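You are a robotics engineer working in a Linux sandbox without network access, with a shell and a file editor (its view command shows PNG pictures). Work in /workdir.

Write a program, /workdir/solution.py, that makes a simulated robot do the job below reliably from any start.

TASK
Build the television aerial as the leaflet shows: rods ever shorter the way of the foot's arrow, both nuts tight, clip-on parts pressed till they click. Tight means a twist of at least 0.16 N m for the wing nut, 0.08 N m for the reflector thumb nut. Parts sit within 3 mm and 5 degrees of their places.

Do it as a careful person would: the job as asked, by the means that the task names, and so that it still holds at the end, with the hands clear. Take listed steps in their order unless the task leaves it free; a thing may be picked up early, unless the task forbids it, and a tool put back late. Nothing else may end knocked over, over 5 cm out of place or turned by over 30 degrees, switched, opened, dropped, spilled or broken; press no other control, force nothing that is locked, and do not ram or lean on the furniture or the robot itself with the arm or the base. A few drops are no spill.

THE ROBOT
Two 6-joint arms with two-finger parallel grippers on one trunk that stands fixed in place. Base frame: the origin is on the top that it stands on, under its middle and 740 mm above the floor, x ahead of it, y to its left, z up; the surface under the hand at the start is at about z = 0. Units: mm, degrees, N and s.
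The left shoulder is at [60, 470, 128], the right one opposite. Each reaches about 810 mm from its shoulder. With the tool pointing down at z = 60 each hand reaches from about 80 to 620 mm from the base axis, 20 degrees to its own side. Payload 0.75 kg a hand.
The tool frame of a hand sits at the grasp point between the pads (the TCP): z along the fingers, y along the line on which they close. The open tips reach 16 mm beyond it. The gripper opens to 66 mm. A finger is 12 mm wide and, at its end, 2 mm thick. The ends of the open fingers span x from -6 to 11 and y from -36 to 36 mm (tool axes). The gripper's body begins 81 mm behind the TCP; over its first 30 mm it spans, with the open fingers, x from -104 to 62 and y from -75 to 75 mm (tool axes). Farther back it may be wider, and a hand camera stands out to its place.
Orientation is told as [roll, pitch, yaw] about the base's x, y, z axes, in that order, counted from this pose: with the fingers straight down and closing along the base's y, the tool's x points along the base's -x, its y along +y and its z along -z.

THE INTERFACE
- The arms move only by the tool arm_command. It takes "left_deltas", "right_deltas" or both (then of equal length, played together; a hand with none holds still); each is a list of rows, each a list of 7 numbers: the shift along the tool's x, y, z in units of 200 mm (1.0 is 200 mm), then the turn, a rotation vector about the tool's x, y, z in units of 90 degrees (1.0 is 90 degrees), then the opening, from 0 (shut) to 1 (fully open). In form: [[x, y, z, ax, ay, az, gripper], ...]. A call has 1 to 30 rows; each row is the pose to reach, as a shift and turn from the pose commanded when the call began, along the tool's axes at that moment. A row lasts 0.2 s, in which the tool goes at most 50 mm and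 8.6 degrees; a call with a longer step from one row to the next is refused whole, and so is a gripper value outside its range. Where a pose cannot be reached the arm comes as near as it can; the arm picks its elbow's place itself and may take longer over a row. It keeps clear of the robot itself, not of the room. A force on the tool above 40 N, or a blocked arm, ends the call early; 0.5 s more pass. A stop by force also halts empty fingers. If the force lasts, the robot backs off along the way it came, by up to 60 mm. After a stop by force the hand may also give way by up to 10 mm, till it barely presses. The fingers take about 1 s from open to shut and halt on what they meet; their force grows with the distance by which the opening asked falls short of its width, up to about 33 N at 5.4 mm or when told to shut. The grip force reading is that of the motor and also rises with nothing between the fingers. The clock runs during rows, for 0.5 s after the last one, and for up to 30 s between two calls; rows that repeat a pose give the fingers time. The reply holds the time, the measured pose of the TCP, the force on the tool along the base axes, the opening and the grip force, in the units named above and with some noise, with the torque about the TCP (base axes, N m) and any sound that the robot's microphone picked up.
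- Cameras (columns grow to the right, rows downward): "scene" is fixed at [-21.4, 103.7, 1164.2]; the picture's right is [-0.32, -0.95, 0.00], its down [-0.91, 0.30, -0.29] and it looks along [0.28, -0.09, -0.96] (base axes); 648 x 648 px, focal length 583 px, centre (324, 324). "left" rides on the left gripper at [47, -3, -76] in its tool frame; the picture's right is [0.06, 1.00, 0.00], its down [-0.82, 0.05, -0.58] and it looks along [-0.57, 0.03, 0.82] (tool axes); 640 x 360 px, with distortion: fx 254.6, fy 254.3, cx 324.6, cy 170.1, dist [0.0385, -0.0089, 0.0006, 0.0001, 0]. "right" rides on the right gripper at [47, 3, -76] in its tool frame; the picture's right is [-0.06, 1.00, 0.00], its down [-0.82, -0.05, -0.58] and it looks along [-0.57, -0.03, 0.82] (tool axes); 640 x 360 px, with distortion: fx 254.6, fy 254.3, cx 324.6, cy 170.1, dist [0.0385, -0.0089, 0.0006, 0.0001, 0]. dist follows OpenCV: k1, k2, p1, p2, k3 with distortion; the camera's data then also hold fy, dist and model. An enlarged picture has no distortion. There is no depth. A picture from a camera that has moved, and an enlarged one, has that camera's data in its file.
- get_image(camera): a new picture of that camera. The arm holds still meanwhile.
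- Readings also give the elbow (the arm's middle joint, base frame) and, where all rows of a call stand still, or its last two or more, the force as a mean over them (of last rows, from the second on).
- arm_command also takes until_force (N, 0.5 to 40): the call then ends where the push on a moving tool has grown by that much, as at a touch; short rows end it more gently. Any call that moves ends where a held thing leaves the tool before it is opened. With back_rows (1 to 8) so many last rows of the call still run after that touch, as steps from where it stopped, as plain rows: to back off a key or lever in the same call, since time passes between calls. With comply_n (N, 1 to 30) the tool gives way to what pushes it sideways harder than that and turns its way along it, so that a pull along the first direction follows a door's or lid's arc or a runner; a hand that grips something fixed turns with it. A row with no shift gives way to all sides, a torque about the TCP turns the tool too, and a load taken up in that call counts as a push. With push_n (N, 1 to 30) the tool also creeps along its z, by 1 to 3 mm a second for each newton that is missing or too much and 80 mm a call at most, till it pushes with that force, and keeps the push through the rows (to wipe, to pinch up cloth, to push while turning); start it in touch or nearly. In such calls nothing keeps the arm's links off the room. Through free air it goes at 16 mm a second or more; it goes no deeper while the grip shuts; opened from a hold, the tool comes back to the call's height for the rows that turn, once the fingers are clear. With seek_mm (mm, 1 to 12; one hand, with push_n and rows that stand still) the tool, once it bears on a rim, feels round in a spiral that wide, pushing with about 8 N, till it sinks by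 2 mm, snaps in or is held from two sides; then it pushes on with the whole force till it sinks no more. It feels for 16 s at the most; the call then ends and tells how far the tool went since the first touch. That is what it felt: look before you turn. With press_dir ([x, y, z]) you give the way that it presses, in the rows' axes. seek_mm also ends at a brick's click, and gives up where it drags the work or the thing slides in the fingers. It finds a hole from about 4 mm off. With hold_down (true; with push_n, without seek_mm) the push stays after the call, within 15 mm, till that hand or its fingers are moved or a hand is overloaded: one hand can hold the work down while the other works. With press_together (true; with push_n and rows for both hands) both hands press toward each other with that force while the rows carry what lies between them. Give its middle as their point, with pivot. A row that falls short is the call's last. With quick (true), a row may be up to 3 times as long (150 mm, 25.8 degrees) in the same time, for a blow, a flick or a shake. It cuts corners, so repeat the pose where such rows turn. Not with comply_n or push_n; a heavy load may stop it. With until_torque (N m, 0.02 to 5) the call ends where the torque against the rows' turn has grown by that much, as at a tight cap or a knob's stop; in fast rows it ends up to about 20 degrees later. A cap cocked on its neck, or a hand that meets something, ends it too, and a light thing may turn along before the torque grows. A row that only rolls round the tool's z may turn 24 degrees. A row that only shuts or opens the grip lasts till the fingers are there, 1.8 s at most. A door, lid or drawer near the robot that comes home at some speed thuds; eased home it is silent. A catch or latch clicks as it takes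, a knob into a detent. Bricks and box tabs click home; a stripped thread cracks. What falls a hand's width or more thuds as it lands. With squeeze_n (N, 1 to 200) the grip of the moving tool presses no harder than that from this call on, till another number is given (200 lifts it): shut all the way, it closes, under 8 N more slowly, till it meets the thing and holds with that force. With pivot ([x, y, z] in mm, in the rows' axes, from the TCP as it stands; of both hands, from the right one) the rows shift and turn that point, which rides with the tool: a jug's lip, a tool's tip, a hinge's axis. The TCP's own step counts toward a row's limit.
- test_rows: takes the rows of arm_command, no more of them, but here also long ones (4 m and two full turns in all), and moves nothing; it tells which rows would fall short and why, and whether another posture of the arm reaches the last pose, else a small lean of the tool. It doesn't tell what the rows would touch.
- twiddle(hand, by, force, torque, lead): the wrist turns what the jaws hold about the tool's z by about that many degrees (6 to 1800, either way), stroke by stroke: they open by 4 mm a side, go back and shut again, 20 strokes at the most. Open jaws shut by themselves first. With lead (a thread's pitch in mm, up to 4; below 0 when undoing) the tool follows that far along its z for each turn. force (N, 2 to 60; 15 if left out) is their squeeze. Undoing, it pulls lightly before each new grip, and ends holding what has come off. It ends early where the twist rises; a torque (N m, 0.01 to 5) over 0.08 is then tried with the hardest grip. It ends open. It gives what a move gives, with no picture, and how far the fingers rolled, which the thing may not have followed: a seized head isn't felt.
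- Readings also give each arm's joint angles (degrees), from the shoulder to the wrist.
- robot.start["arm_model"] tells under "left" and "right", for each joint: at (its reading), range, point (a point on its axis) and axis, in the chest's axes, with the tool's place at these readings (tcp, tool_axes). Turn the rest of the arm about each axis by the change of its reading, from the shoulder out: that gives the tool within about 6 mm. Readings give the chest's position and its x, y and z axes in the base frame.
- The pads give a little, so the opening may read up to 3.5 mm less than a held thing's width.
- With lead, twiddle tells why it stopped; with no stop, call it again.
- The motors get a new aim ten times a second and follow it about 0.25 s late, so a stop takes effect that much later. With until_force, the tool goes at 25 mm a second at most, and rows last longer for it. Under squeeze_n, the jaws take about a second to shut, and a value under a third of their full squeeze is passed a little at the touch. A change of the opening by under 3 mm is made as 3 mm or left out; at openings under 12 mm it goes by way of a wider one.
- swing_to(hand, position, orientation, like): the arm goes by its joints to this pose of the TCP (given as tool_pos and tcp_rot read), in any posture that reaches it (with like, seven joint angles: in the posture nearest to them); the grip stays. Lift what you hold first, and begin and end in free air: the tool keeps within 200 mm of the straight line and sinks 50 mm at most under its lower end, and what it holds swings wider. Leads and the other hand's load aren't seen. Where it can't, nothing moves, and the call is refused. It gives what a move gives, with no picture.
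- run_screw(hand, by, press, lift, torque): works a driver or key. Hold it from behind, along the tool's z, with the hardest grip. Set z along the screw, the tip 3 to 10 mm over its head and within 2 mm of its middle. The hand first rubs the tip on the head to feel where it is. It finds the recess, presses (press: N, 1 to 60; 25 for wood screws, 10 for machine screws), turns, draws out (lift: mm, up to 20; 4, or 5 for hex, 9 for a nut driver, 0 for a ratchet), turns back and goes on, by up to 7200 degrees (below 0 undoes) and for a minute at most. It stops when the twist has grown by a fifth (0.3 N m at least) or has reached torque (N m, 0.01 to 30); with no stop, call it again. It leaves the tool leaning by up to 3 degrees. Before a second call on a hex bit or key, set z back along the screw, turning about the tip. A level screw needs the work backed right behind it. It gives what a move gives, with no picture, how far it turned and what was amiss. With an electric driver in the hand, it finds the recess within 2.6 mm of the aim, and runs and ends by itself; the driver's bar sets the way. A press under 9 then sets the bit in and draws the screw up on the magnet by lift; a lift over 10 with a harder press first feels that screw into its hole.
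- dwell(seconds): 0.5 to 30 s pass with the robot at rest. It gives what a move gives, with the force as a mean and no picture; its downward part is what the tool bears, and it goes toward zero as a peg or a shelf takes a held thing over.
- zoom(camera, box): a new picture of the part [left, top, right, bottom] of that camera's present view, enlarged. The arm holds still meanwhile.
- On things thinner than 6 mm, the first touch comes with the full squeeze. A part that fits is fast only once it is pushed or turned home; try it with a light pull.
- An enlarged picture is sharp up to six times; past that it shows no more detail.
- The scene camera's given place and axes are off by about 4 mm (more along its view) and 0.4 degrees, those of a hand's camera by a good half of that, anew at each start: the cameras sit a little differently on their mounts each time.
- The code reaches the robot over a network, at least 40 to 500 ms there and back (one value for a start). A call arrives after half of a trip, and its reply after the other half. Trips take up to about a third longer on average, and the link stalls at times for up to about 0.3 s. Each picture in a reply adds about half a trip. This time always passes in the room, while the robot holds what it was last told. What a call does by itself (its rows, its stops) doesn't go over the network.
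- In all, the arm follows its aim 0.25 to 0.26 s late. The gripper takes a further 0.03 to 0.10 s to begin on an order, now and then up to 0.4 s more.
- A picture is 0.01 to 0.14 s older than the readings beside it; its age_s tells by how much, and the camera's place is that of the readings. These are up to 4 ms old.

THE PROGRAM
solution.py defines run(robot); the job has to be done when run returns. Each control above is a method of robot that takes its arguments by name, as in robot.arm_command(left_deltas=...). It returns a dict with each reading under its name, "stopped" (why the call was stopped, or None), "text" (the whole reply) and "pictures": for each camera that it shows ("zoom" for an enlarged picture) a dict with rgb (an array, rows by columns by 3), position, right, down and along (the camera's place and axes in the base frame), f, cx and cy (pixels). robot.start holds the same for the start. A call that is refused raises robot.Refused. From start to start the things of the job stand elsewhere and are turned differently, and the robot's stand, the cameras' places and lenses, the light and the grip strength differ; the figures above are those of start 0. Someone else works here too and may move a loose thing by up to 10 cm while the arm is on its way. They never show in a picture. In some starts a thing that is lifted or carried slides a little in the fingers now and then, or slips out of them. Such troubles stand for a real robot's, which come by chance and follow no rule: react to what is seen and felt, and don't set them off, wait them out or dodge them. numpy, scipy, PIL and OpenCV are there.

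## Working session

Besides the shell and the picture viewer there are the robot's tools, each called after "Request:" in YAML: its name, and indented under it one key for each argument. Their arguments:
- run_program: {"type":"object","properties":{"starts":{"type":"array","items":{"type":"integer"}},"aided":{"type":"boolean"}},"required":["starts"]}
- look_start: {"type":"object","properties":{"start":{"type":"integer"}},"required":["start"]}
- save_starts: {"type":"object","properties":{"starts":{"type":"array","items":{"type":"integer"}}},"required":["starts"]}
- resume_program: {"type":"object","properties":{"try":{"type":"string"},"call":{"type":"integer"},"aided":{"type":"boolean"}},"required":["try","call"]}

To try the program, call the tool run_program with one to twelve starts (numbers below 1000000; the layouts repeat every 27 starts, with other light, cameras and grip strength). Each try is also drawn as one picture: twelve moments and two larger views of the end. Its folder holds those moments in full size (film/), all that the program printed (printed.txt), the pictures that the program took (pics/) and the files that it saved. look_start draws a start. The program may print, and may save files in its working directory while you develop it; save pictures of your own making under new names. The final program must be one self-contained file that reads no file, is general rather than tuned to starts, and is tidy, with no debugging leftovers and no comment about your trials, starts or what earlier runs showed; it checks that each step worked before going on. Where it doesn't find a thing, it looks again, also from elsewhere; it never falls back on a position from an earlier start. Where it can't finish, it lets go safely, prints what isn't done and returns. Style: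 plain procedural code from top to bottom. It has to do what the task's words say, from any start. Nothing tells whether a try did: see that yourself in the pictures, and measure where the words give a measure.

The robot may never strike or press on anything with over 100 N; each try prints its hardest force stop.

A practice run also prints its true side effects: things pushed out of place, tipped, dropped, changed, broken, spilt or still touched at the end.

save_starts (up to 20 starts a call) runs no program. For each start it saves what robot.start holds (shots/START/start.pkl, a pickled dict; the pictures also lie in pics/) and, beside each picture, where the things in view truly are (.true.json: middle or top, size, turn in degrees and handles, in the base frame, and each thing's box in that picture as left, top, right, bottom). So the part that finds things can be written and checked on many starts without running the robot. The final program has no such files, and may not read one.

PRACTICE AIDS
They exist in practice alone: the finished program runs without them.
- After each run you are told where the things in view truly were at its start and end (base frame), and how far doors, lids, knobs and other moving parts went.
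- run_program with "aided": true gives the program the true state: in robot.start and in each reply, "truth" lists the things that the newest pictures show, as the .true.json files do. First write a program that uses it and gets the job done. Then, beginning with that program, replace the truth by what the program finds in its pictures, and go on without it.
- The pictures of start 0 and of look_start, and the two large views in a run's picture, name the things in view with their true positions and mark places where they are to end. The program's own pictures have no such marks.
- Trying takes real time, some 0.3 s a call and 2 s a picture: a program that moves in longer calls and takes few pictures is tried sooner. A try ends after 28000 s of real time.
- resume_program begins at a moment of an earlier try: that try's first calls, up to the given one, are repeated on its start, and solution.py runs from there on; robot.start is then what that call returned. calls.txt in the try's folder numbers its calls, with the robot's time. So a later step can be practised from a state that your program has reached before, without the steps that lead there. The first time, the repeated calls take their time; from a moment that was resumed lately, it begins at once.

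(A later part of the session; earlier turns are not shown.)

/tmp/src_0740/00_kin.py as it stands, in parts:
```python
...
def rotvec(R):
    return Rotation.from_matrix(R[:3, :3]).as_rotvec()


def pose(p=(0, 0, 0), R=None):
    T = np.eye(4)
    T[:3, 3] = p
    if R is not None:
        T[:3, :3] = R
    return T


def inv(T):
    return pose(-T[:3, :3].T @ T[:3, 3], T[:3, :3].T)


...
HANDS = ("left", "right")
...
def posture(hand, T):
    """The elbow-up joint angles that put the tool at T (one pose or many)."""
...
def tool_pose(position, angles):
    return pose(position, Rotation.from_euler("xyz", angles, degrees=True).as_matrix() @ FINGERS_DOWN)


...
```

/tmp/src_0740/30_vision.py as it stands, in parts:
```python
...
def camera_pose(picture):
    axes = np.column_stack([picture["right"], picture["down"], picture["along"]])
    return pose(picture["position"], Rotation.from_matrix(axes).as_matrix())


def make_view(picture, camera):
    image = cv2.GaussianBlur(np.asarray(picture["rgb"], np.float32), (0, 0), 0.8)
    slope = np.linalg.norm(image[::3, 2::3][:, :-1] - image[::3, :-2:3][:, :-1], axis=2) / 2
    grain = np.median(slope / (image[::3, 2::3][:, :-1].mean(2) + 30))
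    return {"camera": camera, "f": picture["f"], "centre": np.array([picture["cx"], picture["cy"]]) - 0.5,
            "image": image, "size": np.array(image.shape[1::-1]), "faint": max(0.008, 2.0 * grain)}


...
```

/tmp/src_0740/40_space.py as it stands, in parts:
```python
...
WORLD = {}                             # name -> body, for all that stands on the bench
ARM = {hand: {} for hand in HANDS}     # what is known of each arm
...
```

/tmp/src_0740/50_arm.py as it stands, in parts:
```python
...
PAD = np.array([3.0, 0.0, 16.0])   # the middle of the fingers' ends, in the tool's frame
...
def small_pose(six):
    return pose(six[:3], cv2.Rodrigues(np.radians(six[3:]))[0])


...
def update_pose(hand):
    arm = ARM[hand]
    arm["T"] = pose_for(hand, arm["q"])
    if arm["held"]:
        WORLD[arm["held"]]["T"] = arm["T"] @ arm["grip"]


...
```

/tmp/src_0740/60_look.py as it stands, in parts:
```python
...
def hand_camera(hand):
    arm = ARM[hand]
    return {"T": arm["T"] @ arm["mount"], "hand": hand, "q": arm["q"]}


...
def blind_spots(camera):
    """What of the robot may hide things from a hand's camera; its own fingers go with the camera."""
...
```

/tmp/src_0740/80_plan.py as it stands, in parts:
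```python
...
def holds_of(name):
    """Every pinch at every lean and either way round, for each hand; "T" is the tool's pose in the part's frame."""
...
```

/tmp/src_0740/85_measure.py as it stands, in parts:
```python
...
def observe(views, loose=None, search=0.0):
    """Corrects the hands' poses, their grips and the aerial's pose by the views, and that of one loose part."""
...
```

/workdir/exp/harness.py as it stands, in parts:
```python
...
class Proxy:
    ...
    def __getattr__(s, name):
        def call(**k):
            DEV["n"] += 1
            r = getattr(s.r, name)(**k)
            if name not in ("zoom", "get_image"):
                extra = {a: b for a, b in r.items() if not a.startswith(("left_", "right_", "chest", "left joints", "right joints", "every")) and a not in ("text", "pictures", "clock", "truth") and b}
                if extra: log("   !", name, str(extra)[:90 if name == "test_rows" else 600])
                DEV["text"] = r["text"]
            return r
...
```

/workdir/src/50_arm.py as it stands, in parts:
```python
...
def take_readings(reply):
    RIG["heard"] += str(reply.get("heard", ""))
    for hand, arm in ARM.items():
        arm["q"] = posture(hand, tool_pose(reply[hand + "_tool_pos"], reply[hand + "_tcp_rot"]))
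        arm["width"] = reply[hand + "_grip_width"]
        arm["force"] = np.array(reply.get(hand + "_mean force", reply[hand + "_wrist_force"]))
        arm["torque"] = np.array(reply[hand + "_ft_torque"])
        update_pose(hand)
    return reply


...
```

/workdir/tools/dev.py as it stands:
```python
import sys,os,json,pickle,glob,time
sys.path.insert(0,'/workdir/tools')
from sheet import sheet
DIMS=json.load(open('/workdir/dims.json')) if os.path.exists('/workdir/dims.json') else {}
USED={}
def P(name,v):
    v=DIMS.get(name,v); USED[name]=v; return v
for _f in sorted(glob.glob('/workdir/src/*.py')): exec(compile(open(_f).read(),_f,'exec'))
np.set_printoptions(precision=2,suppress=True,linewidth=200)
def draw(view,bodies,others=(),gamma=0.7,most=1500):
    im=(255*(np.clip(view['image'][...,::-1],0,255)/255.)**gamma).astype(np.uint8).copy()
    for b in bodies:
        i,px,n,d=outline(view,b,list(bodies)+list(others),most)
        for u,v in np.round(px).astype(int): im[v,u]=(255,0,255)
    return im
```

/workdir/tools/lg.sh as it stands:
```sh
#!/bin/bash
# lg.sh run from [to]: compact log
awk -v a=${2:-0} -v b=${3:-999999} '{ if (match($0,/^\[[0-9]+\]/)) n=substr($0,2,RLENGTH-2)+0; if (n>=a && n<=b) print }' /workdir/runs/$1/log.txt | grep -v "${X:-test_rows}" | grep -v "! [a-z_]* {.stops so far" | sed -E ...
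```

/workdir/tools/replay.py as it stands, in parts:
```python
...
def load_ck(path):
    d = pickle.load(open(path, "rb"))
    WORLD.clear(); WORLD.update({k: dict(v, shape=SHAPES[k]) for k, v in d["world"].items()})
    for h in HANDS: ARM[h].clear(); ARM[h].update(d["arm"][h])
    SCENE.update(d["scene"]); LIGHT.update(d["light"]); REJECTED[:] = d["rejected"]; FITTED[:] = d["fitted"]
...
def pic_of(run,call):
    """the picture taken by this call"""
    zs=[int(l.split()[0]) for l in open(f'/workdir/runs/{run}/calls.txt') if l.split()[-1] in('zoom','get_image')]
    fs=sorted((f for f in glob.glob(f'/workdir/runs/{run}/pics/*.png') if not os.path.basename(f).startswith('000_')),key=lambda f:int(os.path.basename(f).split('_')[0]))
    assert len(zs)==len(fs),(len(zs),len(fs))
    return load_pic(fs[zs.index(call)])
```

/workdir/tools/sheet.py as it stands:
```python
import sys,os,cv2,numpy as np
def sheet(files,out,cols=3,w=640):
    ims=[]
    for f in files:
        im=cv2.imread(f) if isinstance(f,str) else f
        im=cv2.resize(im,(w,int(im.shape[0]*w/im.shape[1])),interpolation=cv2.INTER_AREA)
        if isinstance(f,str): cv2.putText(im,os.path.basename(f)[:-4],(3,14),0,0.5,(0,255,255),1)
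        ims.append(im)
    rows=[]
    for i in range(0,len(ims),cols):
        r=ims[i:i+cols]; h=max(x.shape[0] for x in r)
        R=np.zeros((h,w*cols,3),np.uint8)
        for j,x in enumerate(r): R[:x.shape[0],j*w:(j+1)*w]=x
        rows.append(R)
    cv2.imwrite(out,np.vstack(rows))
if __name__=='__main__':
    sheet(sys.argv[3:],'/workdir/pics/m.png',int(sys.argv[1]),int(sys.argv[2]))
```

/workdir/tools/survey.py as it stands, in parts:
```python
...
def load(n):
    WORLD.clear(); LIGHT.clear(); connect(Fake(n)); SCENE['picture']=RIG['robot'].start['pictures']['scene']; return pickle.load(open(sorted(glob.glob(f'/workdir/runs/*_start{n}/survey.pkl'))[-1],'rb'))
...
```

View /tmp/a.jpg

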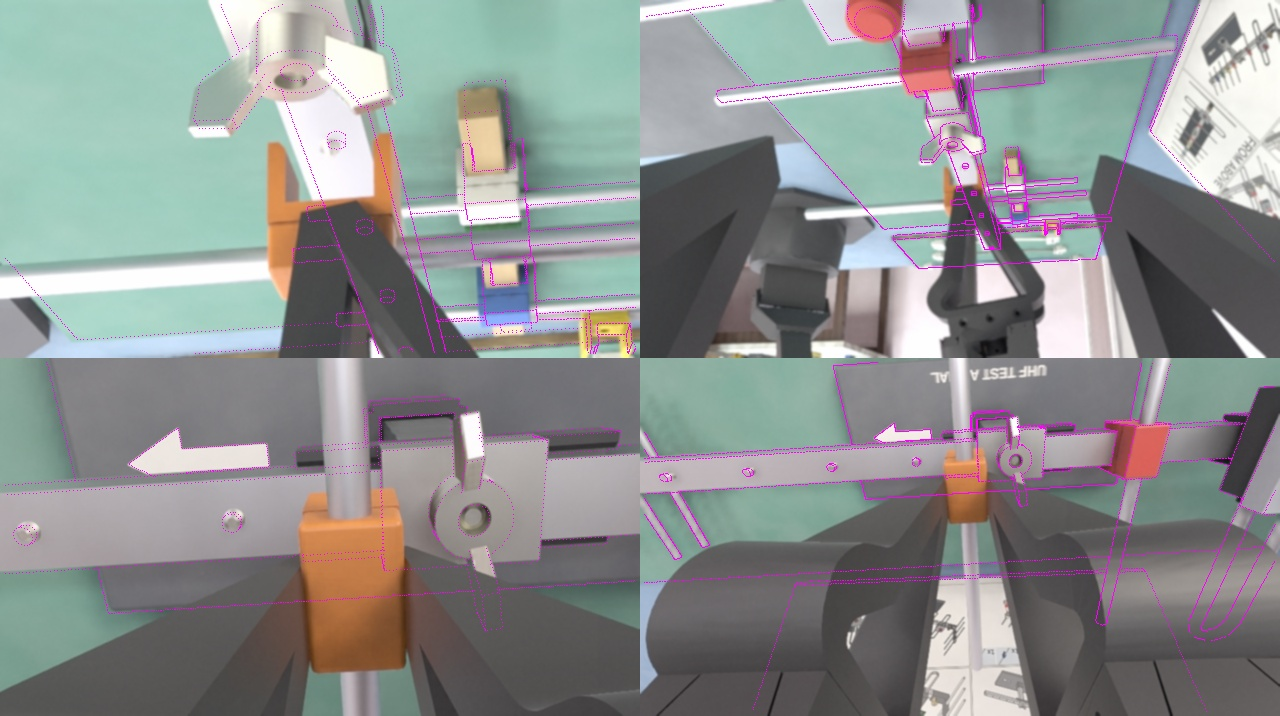

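```bash
cd /workdir/tools; cat > t_.py <<'E'
from replay import *
run='041_start9'
load_ck(f'/workdir/runs/{run}/ck_red.pkl')
start=pickle.load(open('/workdir/shots/9/start.pkl','rb'))
pics={}
for hand,calls in (('left',(1059,1060)),('right',(1061,1062))):
    a=ARM[hand]
    T0=tool_pose(start[hand+'_tool_pos'],start[hand+'_tcp_rot']); m0=inv(T0)@camera_pose(start['pictures'][hand])
    pics[hand]=[pic_of(run,c) for c in calls]
    a['q']=posture(hand,camera_pose(pics[hand][0])@inv(m0)); a['trim']=np.eye(4); a['width']=66 if hand=='left' else 13.3; update_pose(hand)
a=ARM['right']
hold=max((h for h in holds_of('orange')[:72]),key=lambda h:(a['T']@inv(h['T']))[2,2])
e=pose(PAD)@small_pose(np.array([1.32,-0.28,-0.85,0.77,0.72,0.1]))@pose(-PAD)
a.update(held='orange',hold=hold,grip=e@inv(hold['T'])); WORLD['orange'].pop('group',None); update_pose('right')
views=[]
for hand in HANDS:
    cam=hand_camera(hand)
    views+=[dict(make_view(p,cam),blind=blind_spots(cam)) for p in pics[hand]]
_bs=best_shift
def best_shift_(v,p,n,r):
    s=_bs(v,p,n,r); print('shift',[v is w for w in views].index(True),len(p),round(r),s); return s
import dev; dev.best_shift=best_shift_
_sp=solve_poses
def sp(m,t,f,b):
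    r=_sp(m,t,f,b); R=inv(WORLD['foot']['T'])@WORLD['boom']['T']; print(b,R[:3,3],np.degrees(rotvec(R)),WORLD['foot']['T'][:3,3]); return r
dev.solve_poses=sp
print({n:b.get('group') for n,b in WORLD.items()})
observe(views,search=5)
print({n:round(b['matched'],2) for n,b in WORLD.items()})
ims=[cv2.resize(draw(v,list(WORLD.values())),(640,358)) for v in views]
cv2.imwrite('/tmp/a.jpg',np.vstack([np.hstack(ims[:2]),np.hstack(ims[2:])]))
E
python t_.py
```

```text
{'board': None, 'tray': None, 'leaflet': None, 'foot': 'aerial', 'dipole': 'aerial', 'lid': 'aerial', 'boom': 'aerial', 'mast': 'aerial', 'red': 'aerial', 'yellow': None, 'blue': None, 'balun': 'aerial', 'clamp': 'aerial', 'wing nut': 'aerial', 'thumb nut': 'aerial', 'cap': 'aerial', 'reflector': 'aerial', 'orange': None, 'green': None, 'white': None}
shift 0 245 12 [-8  4]
shift 0 57 10 [-10   4]
shift 0 546 29 [-8  8]
shift 0 264 11 [-6  2]
shift 0 394 12 [-6  2]
shift 0 411 28 [-6 14]
shift 0 93 13 [-8  4]
shift 0 477 14 [-6  6]
shift 1 500 4 [-2  0]
shift 1 319 3 [-2  0]
shift 1 200 5 [-2  2]
shift 1 1964 10 [-2  4]
shift 1 470 3 [0 4]
shift 1 470 4 [-2  0]
shift 1 500 9 [-2  6]
shift 1 93 4 [0 2]
shift 1 500 4 [-2  2]
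shift 2 1208 25 [ 2 -2]
shift 2 133 37 [0 0]
shift 3 19 4 [0 0]
shift 3 43 4 [0 0]
shift 3 2007 11 [0 0]
shift 3 382 12 [0 0]
shift 3 83 5 [0 0]
shift 3 161 5 [0 0]
0.5 [  0.47   0.08 124.66] [ 0.49 -0.19 -0.18] [358.81 -69.69   8.06]
0.4 [  0.42   0.06 124.65] [ 0.51 -0.14 -0.14] [358.78 -69.65   8.06]
0.3 [  0.36   0.09 124.73] [ 0.37 -0.11 -0.09] [358.84 -69.52   8.06]
0.2 [  0.29   0.14 124.87] [ 0.23 -0.07 -0.09] [358.95 -69.05   8.05]
0.5 [  0.33   0.12 124.83] [ 0.22 -0.06 -0.1 ] [358.98 -69.39   8.05]
0.4 [  0.31   0.13 124.88] [ 0.21 -0.04 -0.11] [359.02 -69.19   8.05]
0.3 [  0.29   0.14 124.99] [ 0.15 -0.01 -0.13] [359.09 -68.75   8.05]
0.2 [  0.21   0.1  125.01] [ 0.01  0.02 -0.19] [359.19 -68.36   8.05]
0.5 [  0.28   0.11 125.01] [ 0.16  0.01 -0.19] [359.17 -68.55   8.05]
0.4 [  0.24   0.11 124.99] [ 0.09  0.01 -0.2 ] [359.21 -68.43   8.05]
0.3 [  0.17   0.06 124.92] [ 0.02  0.   -0.22] [359.34 -68.33   8.05]
0.2 [  0.15  -0.05 124.85] [ 0.06 -0.01 -0.23] [359.51 -68.3    8.05]
0.5 [  0.12   0.01 124.95] [ 0.04 -0.05 -0.23] [359.4  -68.38   8.05]
0.4 [  0.11  -0.   124.93] [ 0.05 -0.06 -0.24] [359.4  -68.28   8.05]
0.3 [  0.11  -0.06 124.9 ] [ 0.08 -0.06 -0.24] [359.46 -68.25   8.05]
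0.2 [  0.12  -0.09 124.85] [ 0.1  -0.06 -0.21] [359.53 -68.31   8.05]
{'board': np.float64(0.93), 'tray': np.float64(0.97), 'leaflet': np.float64(0.91), 'foot': np.float64(0.8), 'dipole': np.float64(0.98), 'lid': np.float64(0.96), 'boom': np.float64(0.91), 'mast': np.float64(0.8), 'red': np.float64(0.82), 'yellow': np.float64(0.7), 'blue': np.float64(0.88), 'balun': 0.0, 'clamp': np.float64(0.89), 'wing nut': np.float64(0.84), 'thumb nut': np.float64(0.91), 'cap': np.float64(0.83), 'reflector': 0.0, 'orange': np.float64(0.84), 'green': np.float64(0.77), 'white': np.float64(0.76)}
```

```bash
cd /workdir; W=400 tools/lg.sh 041_start9 1036 1060 | grep "observe" | cut -c1-330; python - <<'E'
import cv2,numpy as np
fs=['runs/041_start9/o1047.jpg','runs/041_start9/o1054.jpg']
ims=[cv2.imread(f) for f in fs]
cv2.imwrite('/tmp/a.jpg',np.vstack(ims))
E
```

```text
[1041] observe right d[ 1.42 -0.5 3.15]/0.2 foot:1.00x448 boom:0.94x106 blue:0.88x333 orange:0.79x1500 green:0.87x1135 white:0.86x1400 moved [-1.35 0.65 -1. ]/0.6
[1041] observe right d[0.02 0.13 0.43]/0.1 foot:1.00x449 boom:0.89x106 blue:0.88x333 orange:0.80x1500 green:0.87x1135 white:0.85x1396 moved [-0.72 0.52 -0.71]/1.1
[1047] observe right d[1.18 0.8 1.83]/0.6 foot:0.41x270 boom:0.09x11 yellow:0.91x82 blue:0.85x591 orange:0.91x1228 green:0.84x1073 white:0.90x1310 moved [ 1.61 -0.86 0.54]/0.6
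[1054] observe right d[-0.48 -0.1 -0.94]/0.7 foot:0.53x179 yellow:0.95x77 blue:0.88x405 orange:0.87x539 green:0.83x569 white:0.74x410 
```

View /tmp/a.jpg

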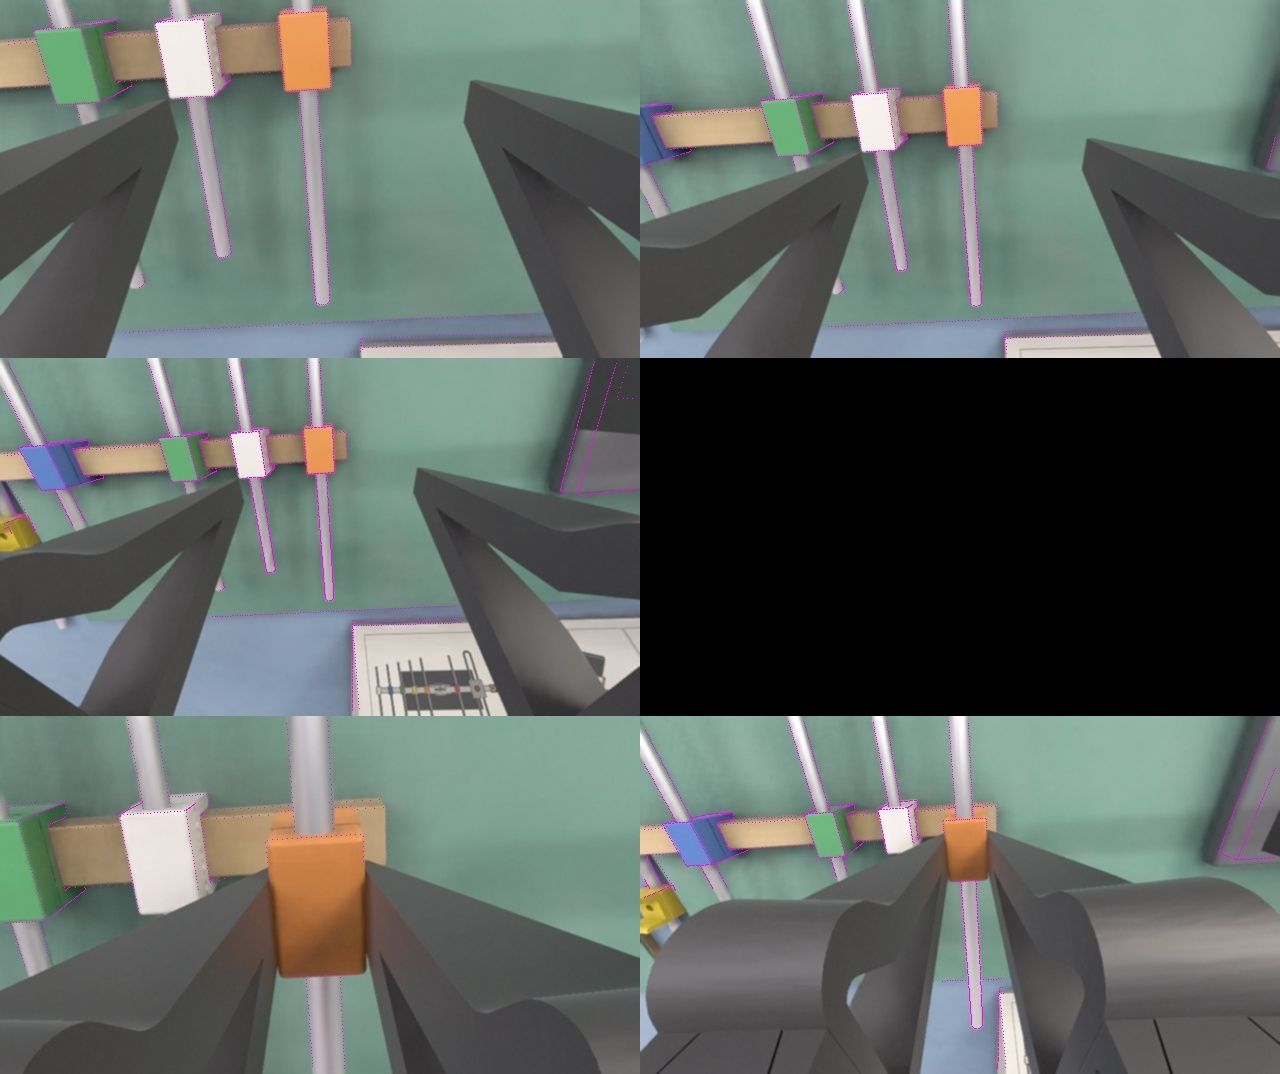

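```bash
cd /workdir; W=400 tools/lg.sh 041_start11 1585 1620 | grep "observe" | cut -c1-300; python - <<'E'
import cv2,numpy as np
fs=['runs/041_start11/o1612.jpg','runs/041_start11/o1619.jpg']
ims=[cv2.imread(f) for f in fs]
cv2.imwrite('/tmp/a.jpg',np.vstack(ims))
E
```

```text
[1591] observe right d[1.13 2.06 2.05]/0.7 foot:0.76x117 boom:0.89x307 orange:0.85x1500 yellow:0.87x500 green:0.85x1303 blue:0.86x493 white:0.85x201 moved [-0.63 3.28 0.01]/0.3
[1597] observe right d[0.53 2.17 0.15]/0.5 foot:0.51x296 boom:0.04x26 orange:0.93x1349 yellow:0.91x169 green:0.81x1135 blue:0.75x559 moved [ 0.53 -1.28 -0.24]/0.3
[1603] observe right d[-0.58 0.23 0.35]/0.2 foot:0.90x215 boom:0.19x16 orange:0.91x542 yellow:0.94x151 green:0.83x599 blue:0.74x392 
[1612] observe left d[0.75 1.13 0.04]/0.2 right d[-0.95 2.91 -0.97]/0.2 foot:0.78x880 dipole:0.97x172 lid:0.95x43 boom:0.81x1851 red:0.59x835 orange:0.84x1450 yellow:0.93x669 green:0.83x515 blue:0.67x646 white:0.68x292 mast:0.65x719 wing nut:0.38x874 clamp:0.61x709 
[1619] observe left d[-0.03 0.58 0.24]/0.2 right d[-0.23 -0.33 -0.26]/0.1 foot:0.84x964 boom:0.91x1218 red:0.78x750 orange:0.85x1376 yellow:0.93x558 green:0.74x678 blue:0.64x520 white:0.84x167 mast:0.88x552 wing nut:0.61x737 clamp:0.77x625 
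```

View /tmp/a.jpg

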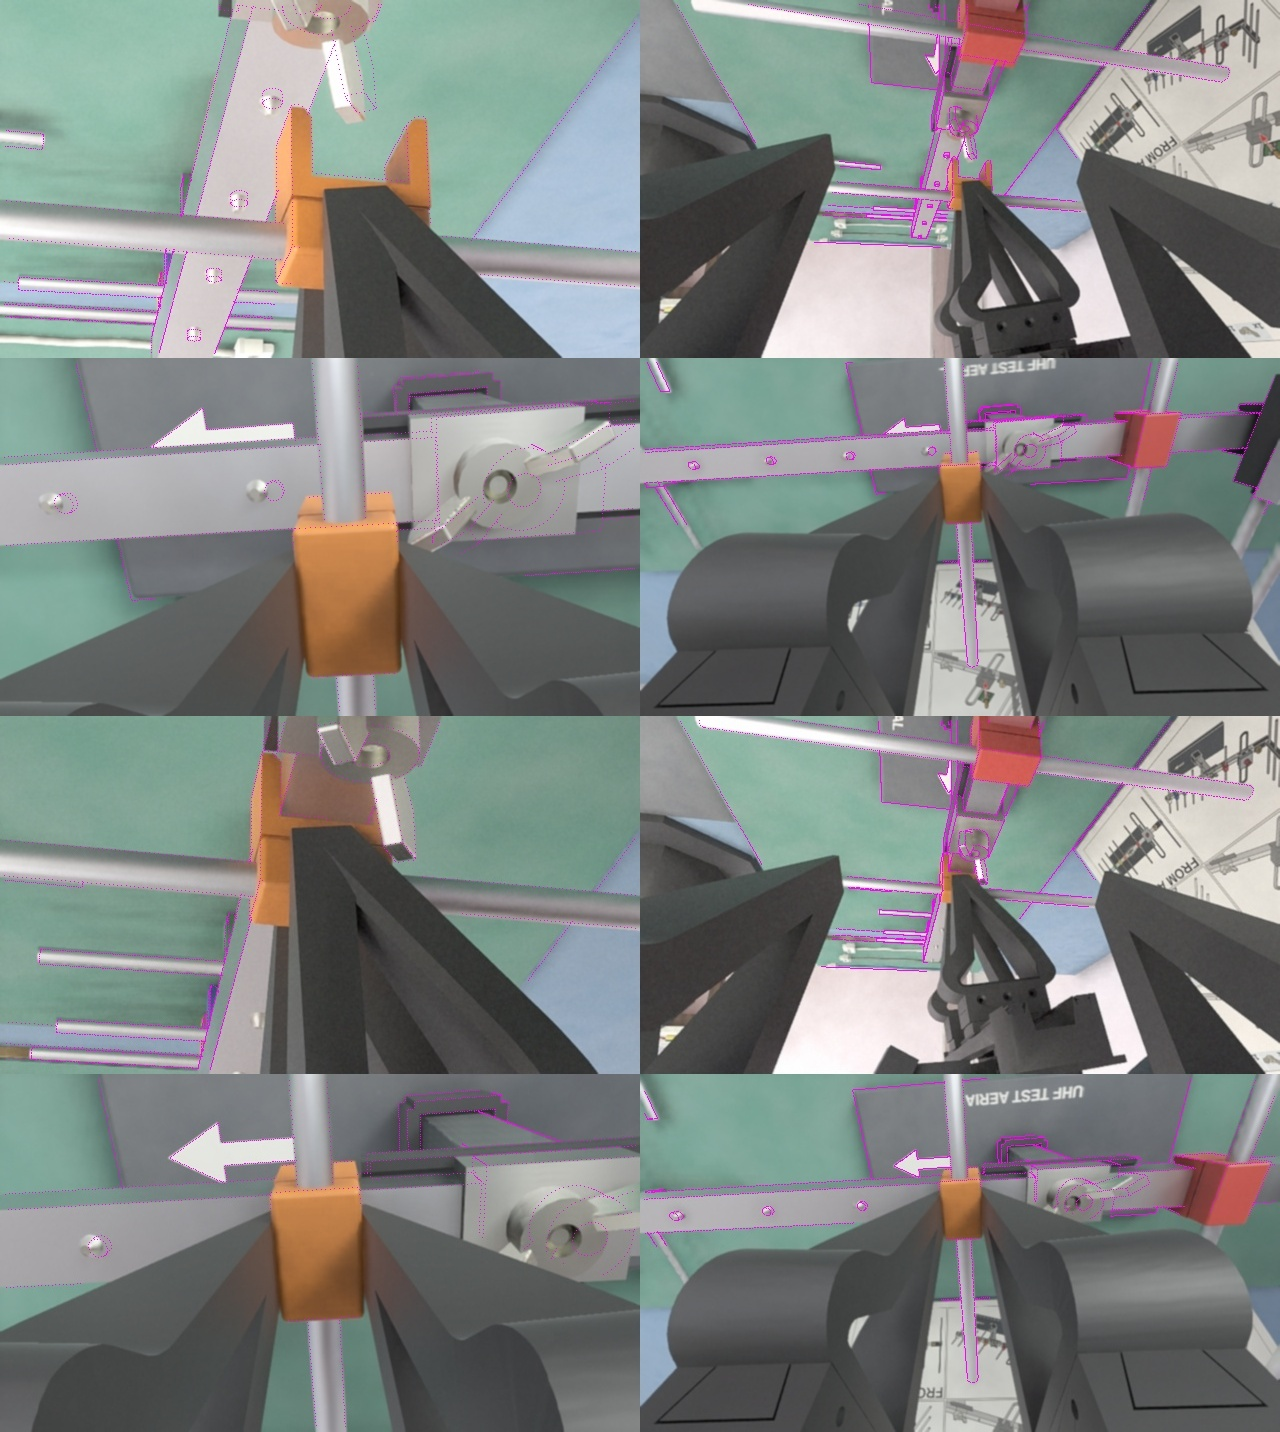

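```bash
cd /workdir && ls && wc -l src/* && cat src/00_kin.py src/10_solids.py
```

```text
cal005.pkl
dims.json
exp
pics
runs
shots
solution.py
src
start0
tools
worlds
   125 src/00_kin.py
    98 src/10_solids.py
   159 src/20_parts.py
   223 src/30_vision.py
    93 src/40_space.py
   331 src/50_arm.py
   102 src/60_look.py
   323 src/70_find.py
   149 src/75_survey.py
   267 src/80_plan.py
   199 src/85_measure.py
   193 src/88_handle.py
   214 src/89_fasten.py
    77 src/90_job.py
  2553 total
import itertools
import cv2
import numpy as np
from scipy.optimize import least_squares
from scipy.spatial import cKDTree
from scipy.spatial.transform import Rotation

# ---------------------------------------------------------------- poses (4 x 4, mm)

EX, EY, EZ = np.eye(3)


def unit(v):
    v = np.asarray(v, float)
    return v / max(np.linalg.norm(v), 1e-12)


def rot(axis, degrees):
    return cv2.Rodrigues(unit(axis) * np.radians(degrees))[0]


def rotvec(R):
    return Rotation.from_matrix(R[:3, :3]).as_rotvec()


def pose(p=(0, 0, 0), R=None):
    T = np.eye(4)
    T[:3, 3] = p
    if R is not None:
        T[:3, :3] = R
    return T


def inv(T):
    return pose(-T[:3, :3].T @ T[:3, 3], T[:3, :3].T)


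def apply(T, points):
    return np.asarray(points, float) @ T[:3, :3].T + T[:3, 3]


def shifted(T, v):
    return pose(v) @ T


def frame(p, y, z):
    """The pose at p with this z axis and a y axis as near to y as can be."""
    z = unit(z)
    x = unit(np.cross(y, z))
    return pose(p, np.column_stack([x, np.cross(z, x), z]))


def gap(A, B):
    """Distance (mm) and angle (degrees) between two poses."""
    cosine = (np.trace(A[:3, :3].T @ B[:3, :3]) - 1) / 2
    return np.linalg.norm(A[:3, 3] - B[:3, 3]), np.degrees(np.arccos(np.clip(cosine, -1, 1)))


def between(A, B, t):
    turn = cv2.Rodrigues(t * rotvec(A[:3, :3].T @ B[:3, :3]))[0]
    return pose(A[:3, 3] + t * (B[:3, 3] - A[:3, 3]), A[:3, :3] @ turn)


# ---------------------------------------------------------------- arm kinematics

HANDS = ("left", "right")
OTHER = {"left": "right", "right": "left"}
SIDE = {"left": -1, "right": 1}
SHOULDER = {"left": np.array([60.0, 470.0, 127.8]), "right": np.array([60.0, -470.0, 127.8])}
UPPER_ARM, FOREARM, WRIST_TO_TCP = np.array([60.0, 0.0, 300.0]), 300.0, 199.8
JOINT_RANGE = np.array([[-120, 130], [-70, 68], [22, 165], [-110, 110], [8, 123], [-171, 171]], float)
FINGERS_DOWN = np.diag([-1.0, 1.0, -1.0])


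def joint_turn(axis, degrees):
    """Turns about the y (1) or z (2) axis, for any array of angles."""
    i, j = (axis + 1) % 3, (axis + 2) % 3
    T = np.zeros(np.shape(degrees) + (4, 4))
    T[..., 3, 3] = T[..., axis, axis] = 1
    T[..., i, i] = T[..., j, j] = np.cos(np.radians(degrees))
    T[..., j, i] = np.sin(np.radians(degrees))
    T[..., i, j] = -T[..., j, i]
    return T


def links(hand, q):
    """The frames after each of the six joints, and last the tool's (q may hold many postures)."""
    s, q = SIDE[hand], np.asarray(q, float)
    steps = ((SHOULDER[hand], 2, s), (0, 1, 1), (UPPER_ARM, 1, 1), (EZ * FOREARM, 2, s), (0, 1, 1), (0, 2, s))
    T, out = np.eye(4), []
    for joint, (offset, axis, sign) in enumerate(steps):
        T = T @ pose(offset) @ joint_turn(axis, sign * q[..., joint])
        out.append(T)
    return out + [T @ pose(EZ * WRIST_TO_TCP)]


def posture(hand, T):
    """The elbow-up joint angles that put the tool at T (one pose or many)."""
    w = T[..., :3, 3] - WRIST_TO_TCP * T[..., :3, 2] - SHOULDER[hand]
    upper, reach = np.linalg.norm(UPPER_ARM), np.linalg.norm(w, axis=-1)
    crank = np.degrees(np.arctan2(UPPER_ARM[0], UPPER_ARM[2]))
    bend = np.degrees(np.arccos(np.clip((reach ** 2 - upper ** 2 - FOREARM ** 2) / (2 * upper * FOREARM), -1, 1)))
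    rise = np.degrees(np.arccos(np.clip((reach ** 2 + upper ** 2 - FOREARM ** 2) / (2 * upper * reach), -1, 1)))
    q1 = np.degrees(np.arctan2(w[..., 1], w[..., 0]))
    q2 = np.degrees(np.arctan2(np.hypot(w[..., 0], w[..., 1]), w[..., 2])) - rise - crank
    q3 = bend + crank
    W = joint_turn(1, -q2 - q3) @ joint_turn(2, -q1) @ T
    q4 = np.degrees(np.arctan2(W[..., 1, 2], W[..., 0, 2]))
    q5 = np.degrees(np.arccos(np.clip(W[..., 2, 2], -1, 1)))
    q6 = np.degrees(np.arctan2(W[..., 2, 1], -W[..., 2, 0]))
    return np.stack([SIDE[hand] * q1, q2, q3, SIDE[hand] * q4, q5, SIDE[hand] * q6], -1)


def joint_room(q):
    """How many degrees the posture keeps from the ends of the working range."""
    return np.minimum(q - JOINT_RANGE[:, 0], JOINT_RANGE[:, 1] - q).min(-1)


def tool_pose(position, angles):
    return pose(position, Rotation.from_euler("xyz", angles, degrees=True).as_matrix() @ FINGERS_DOWN)


def tool_angles(T):
    return Rotation.from_matrix(T[:3, :3] @ FINGERS_DOWN).as_euler("xyz", degrees=True)


# ---------------------------------------------------------------- shapes: unions of convex solids

def loft(a, b, colour, smooth=False, caps=True):
    """The convex solid between two polygons with matching corners."""
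    a, b = np.array(a, float), np.array(b, float)
    centre, n = np.vstack([a, b]).mean(0), len(a)
    a2, b2 = np.roll(a, -1, 0), np.roll(b, -1, 0)
    normals = np.vstack([np.cross(b2 - a, b - a2), np.cross(a, a2).sum(0), np.cross(b, b2).sum(0)])
    on = np.vstack([(a + b + a2 + b2) / 4, a.mean(0), b.mean(0)])
    normals *= np.sign(np.sum(normals * (on - centre), 1))[:, None] / np.linalg.norm(normals, axis=1)[:, None]
    edges = [(a[i], b[i], normals[i], normals[(i - 1) % n], smooth) for i in range(n)]
    if caps:
        edges += [(a[i], a2[i], normals[i], normals[n], False) for i in range(n)]
        edges += [(b[i], b2[i], normals[i], normals[n + 1], False) for i in range(n)]
    return {"planes": np.column_stack([normals, np.sum(normals * on, 1)]), "edges": edges,
            "corners": np.vstack([a, b]), "colour": colour, "size": np.linalg.norm(np.vstack([a, b]) - centre, axis=1).max()}


def prism(outline, axis, low, high, colour):
    """An outline in the other two axes, drawn out along axis 0, 1 or 2."""
    return loft(np.insert(np.array(outline, float), axis, low, 1),
                np.insert(np.array(outline, float), axis, high, 1), colour)


def span(size):
    return (-size / 2, size / 2) if np.isscalar(size) else size


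def block(x, y, z, colour):
    """A box; each extent is a centred size or a (low, high) pair."""
    (x0, x1), (y0, y1) = span(x), span(y)
    return prism([(x0, y0), (x1, y0), (x1, y1), (x0, y1)], 2, *span(z), colour)


def circle(centre, axis, diameter, sides):
    u = unit(np.cross(axis, EY if abs(unit(axis)[1]) < 0.9 else EX))
    angles = np.arange(sides)[:, None] * 2 * np.pi / sides
    return np.array(centre) + diameter / 2 * (np.cos(angles) * u + np.sin(angles) * np.cross(unit(axis), u))


def tube(p, q, diameter, colour, end=None, sides=16, caps=True):
    axis = np.subtract(q, p)
    return loft(circle(p, axis, diameter, sides), circle(q, axis, end or diameter, sides), colour, sides > 6, caps)


def post(x, z0, z1, diameter, colour, end=None, sides=20):
    return tube((x, 0, z0), (x, 0, z1), diameter, colour, end, sides)


def mark(outline, normal):
    """A closed line drawn on a face."""
    outline, normal = np.array(outline, float), np.array(normal, float)
    return {"edges": [(p, q, normal, normal, False) for p, q in zip(outline, np.roll(outline, -1, 0))]}


def hole(x, z, diameter, facing=1):
    return mark(circle((x, 0, z), EZ, diameter, 16), EZ * facing)


def mirrored(make):
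    return [piece for s in (1, -1) for piece in make(s)]


def depth_outside(shape, points):
    """For each point, about how far it lies outside each solid (below zero: inside)."""
    planes = shape["planes"]
    return np.maximum.reduceat(points @ planes[:, :3].T - planes[:, 3], shape["first"], axis=1)


def make_shape(pieces, step=0.7):
    """Joins solids and marks and samples their edges; seams in a flush face are no edges."""
    solids = [s for s in pieces if "planes" in s]
    edges = [(*e, s.get("colour")) for s in pieces for e in s["edges"]]
    shape = {"solids": solids, "planes": np.vstack([s["planes"] for s in solids]),
             "first": np.cumsum([0] + [len(s["planes"]) for s in solids[:-1]]),
             "corners": np.vstack([s["corners"] for s in solids])}
    p, q, na, nb, smooth, colour = (np.array(column) for column in zip(*edges))
    counts = np.maximum(1, np.round(np.linalg.norm(q - p, axis=1) / step).astype(int))
    index = np.repeat(np.arange(len(edges)), counts)
    share = np.concatenate([(np.arange(n) + 0.5) / n for n in counts])
    points = p[index] + share[:, None] * (q - p)[index]

    def covered(offsets):
        chunks = np.array_split(points + offsets[index], 1 + len(points) // 2000)
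        return np.concatenate([depth_outside(shape, c).min(1) < 0 for c in chunks])

    past_a, past_b = covered(0.1 * na - 0.05 * nb), covered(0.1 * nb - 0.05 * na)
    real = np.where(covered(0.1 * (na + nb)), past_a != past_b, ~past_a & ~past_b)
    index, share, points = index[real], share[real], points[real]
    along = (q - p) / np.linalg.norm(q - p, axis=1)[:, None]
    shape.update(points=points, along=along[index], na=na[index], nb=nb[index], smooth=smooth[index],
                 colour=colour[index], edge=index, share=share, ends=(p, q))
    shape["probes"] = points[np.unique(np.round(points / 3.0), axis=0, return_index=True)[1]]
    shape["low"], shape["high"] = shape["corners"].min(0), shape["corners"].max(0)
    shape["centre"] = (shape["low"] + shape["high"]) / 2
    shape["radius"] = np.linalg.norm(shape["corners"] - shape["centre"], axis=1).max()
    return shape
```

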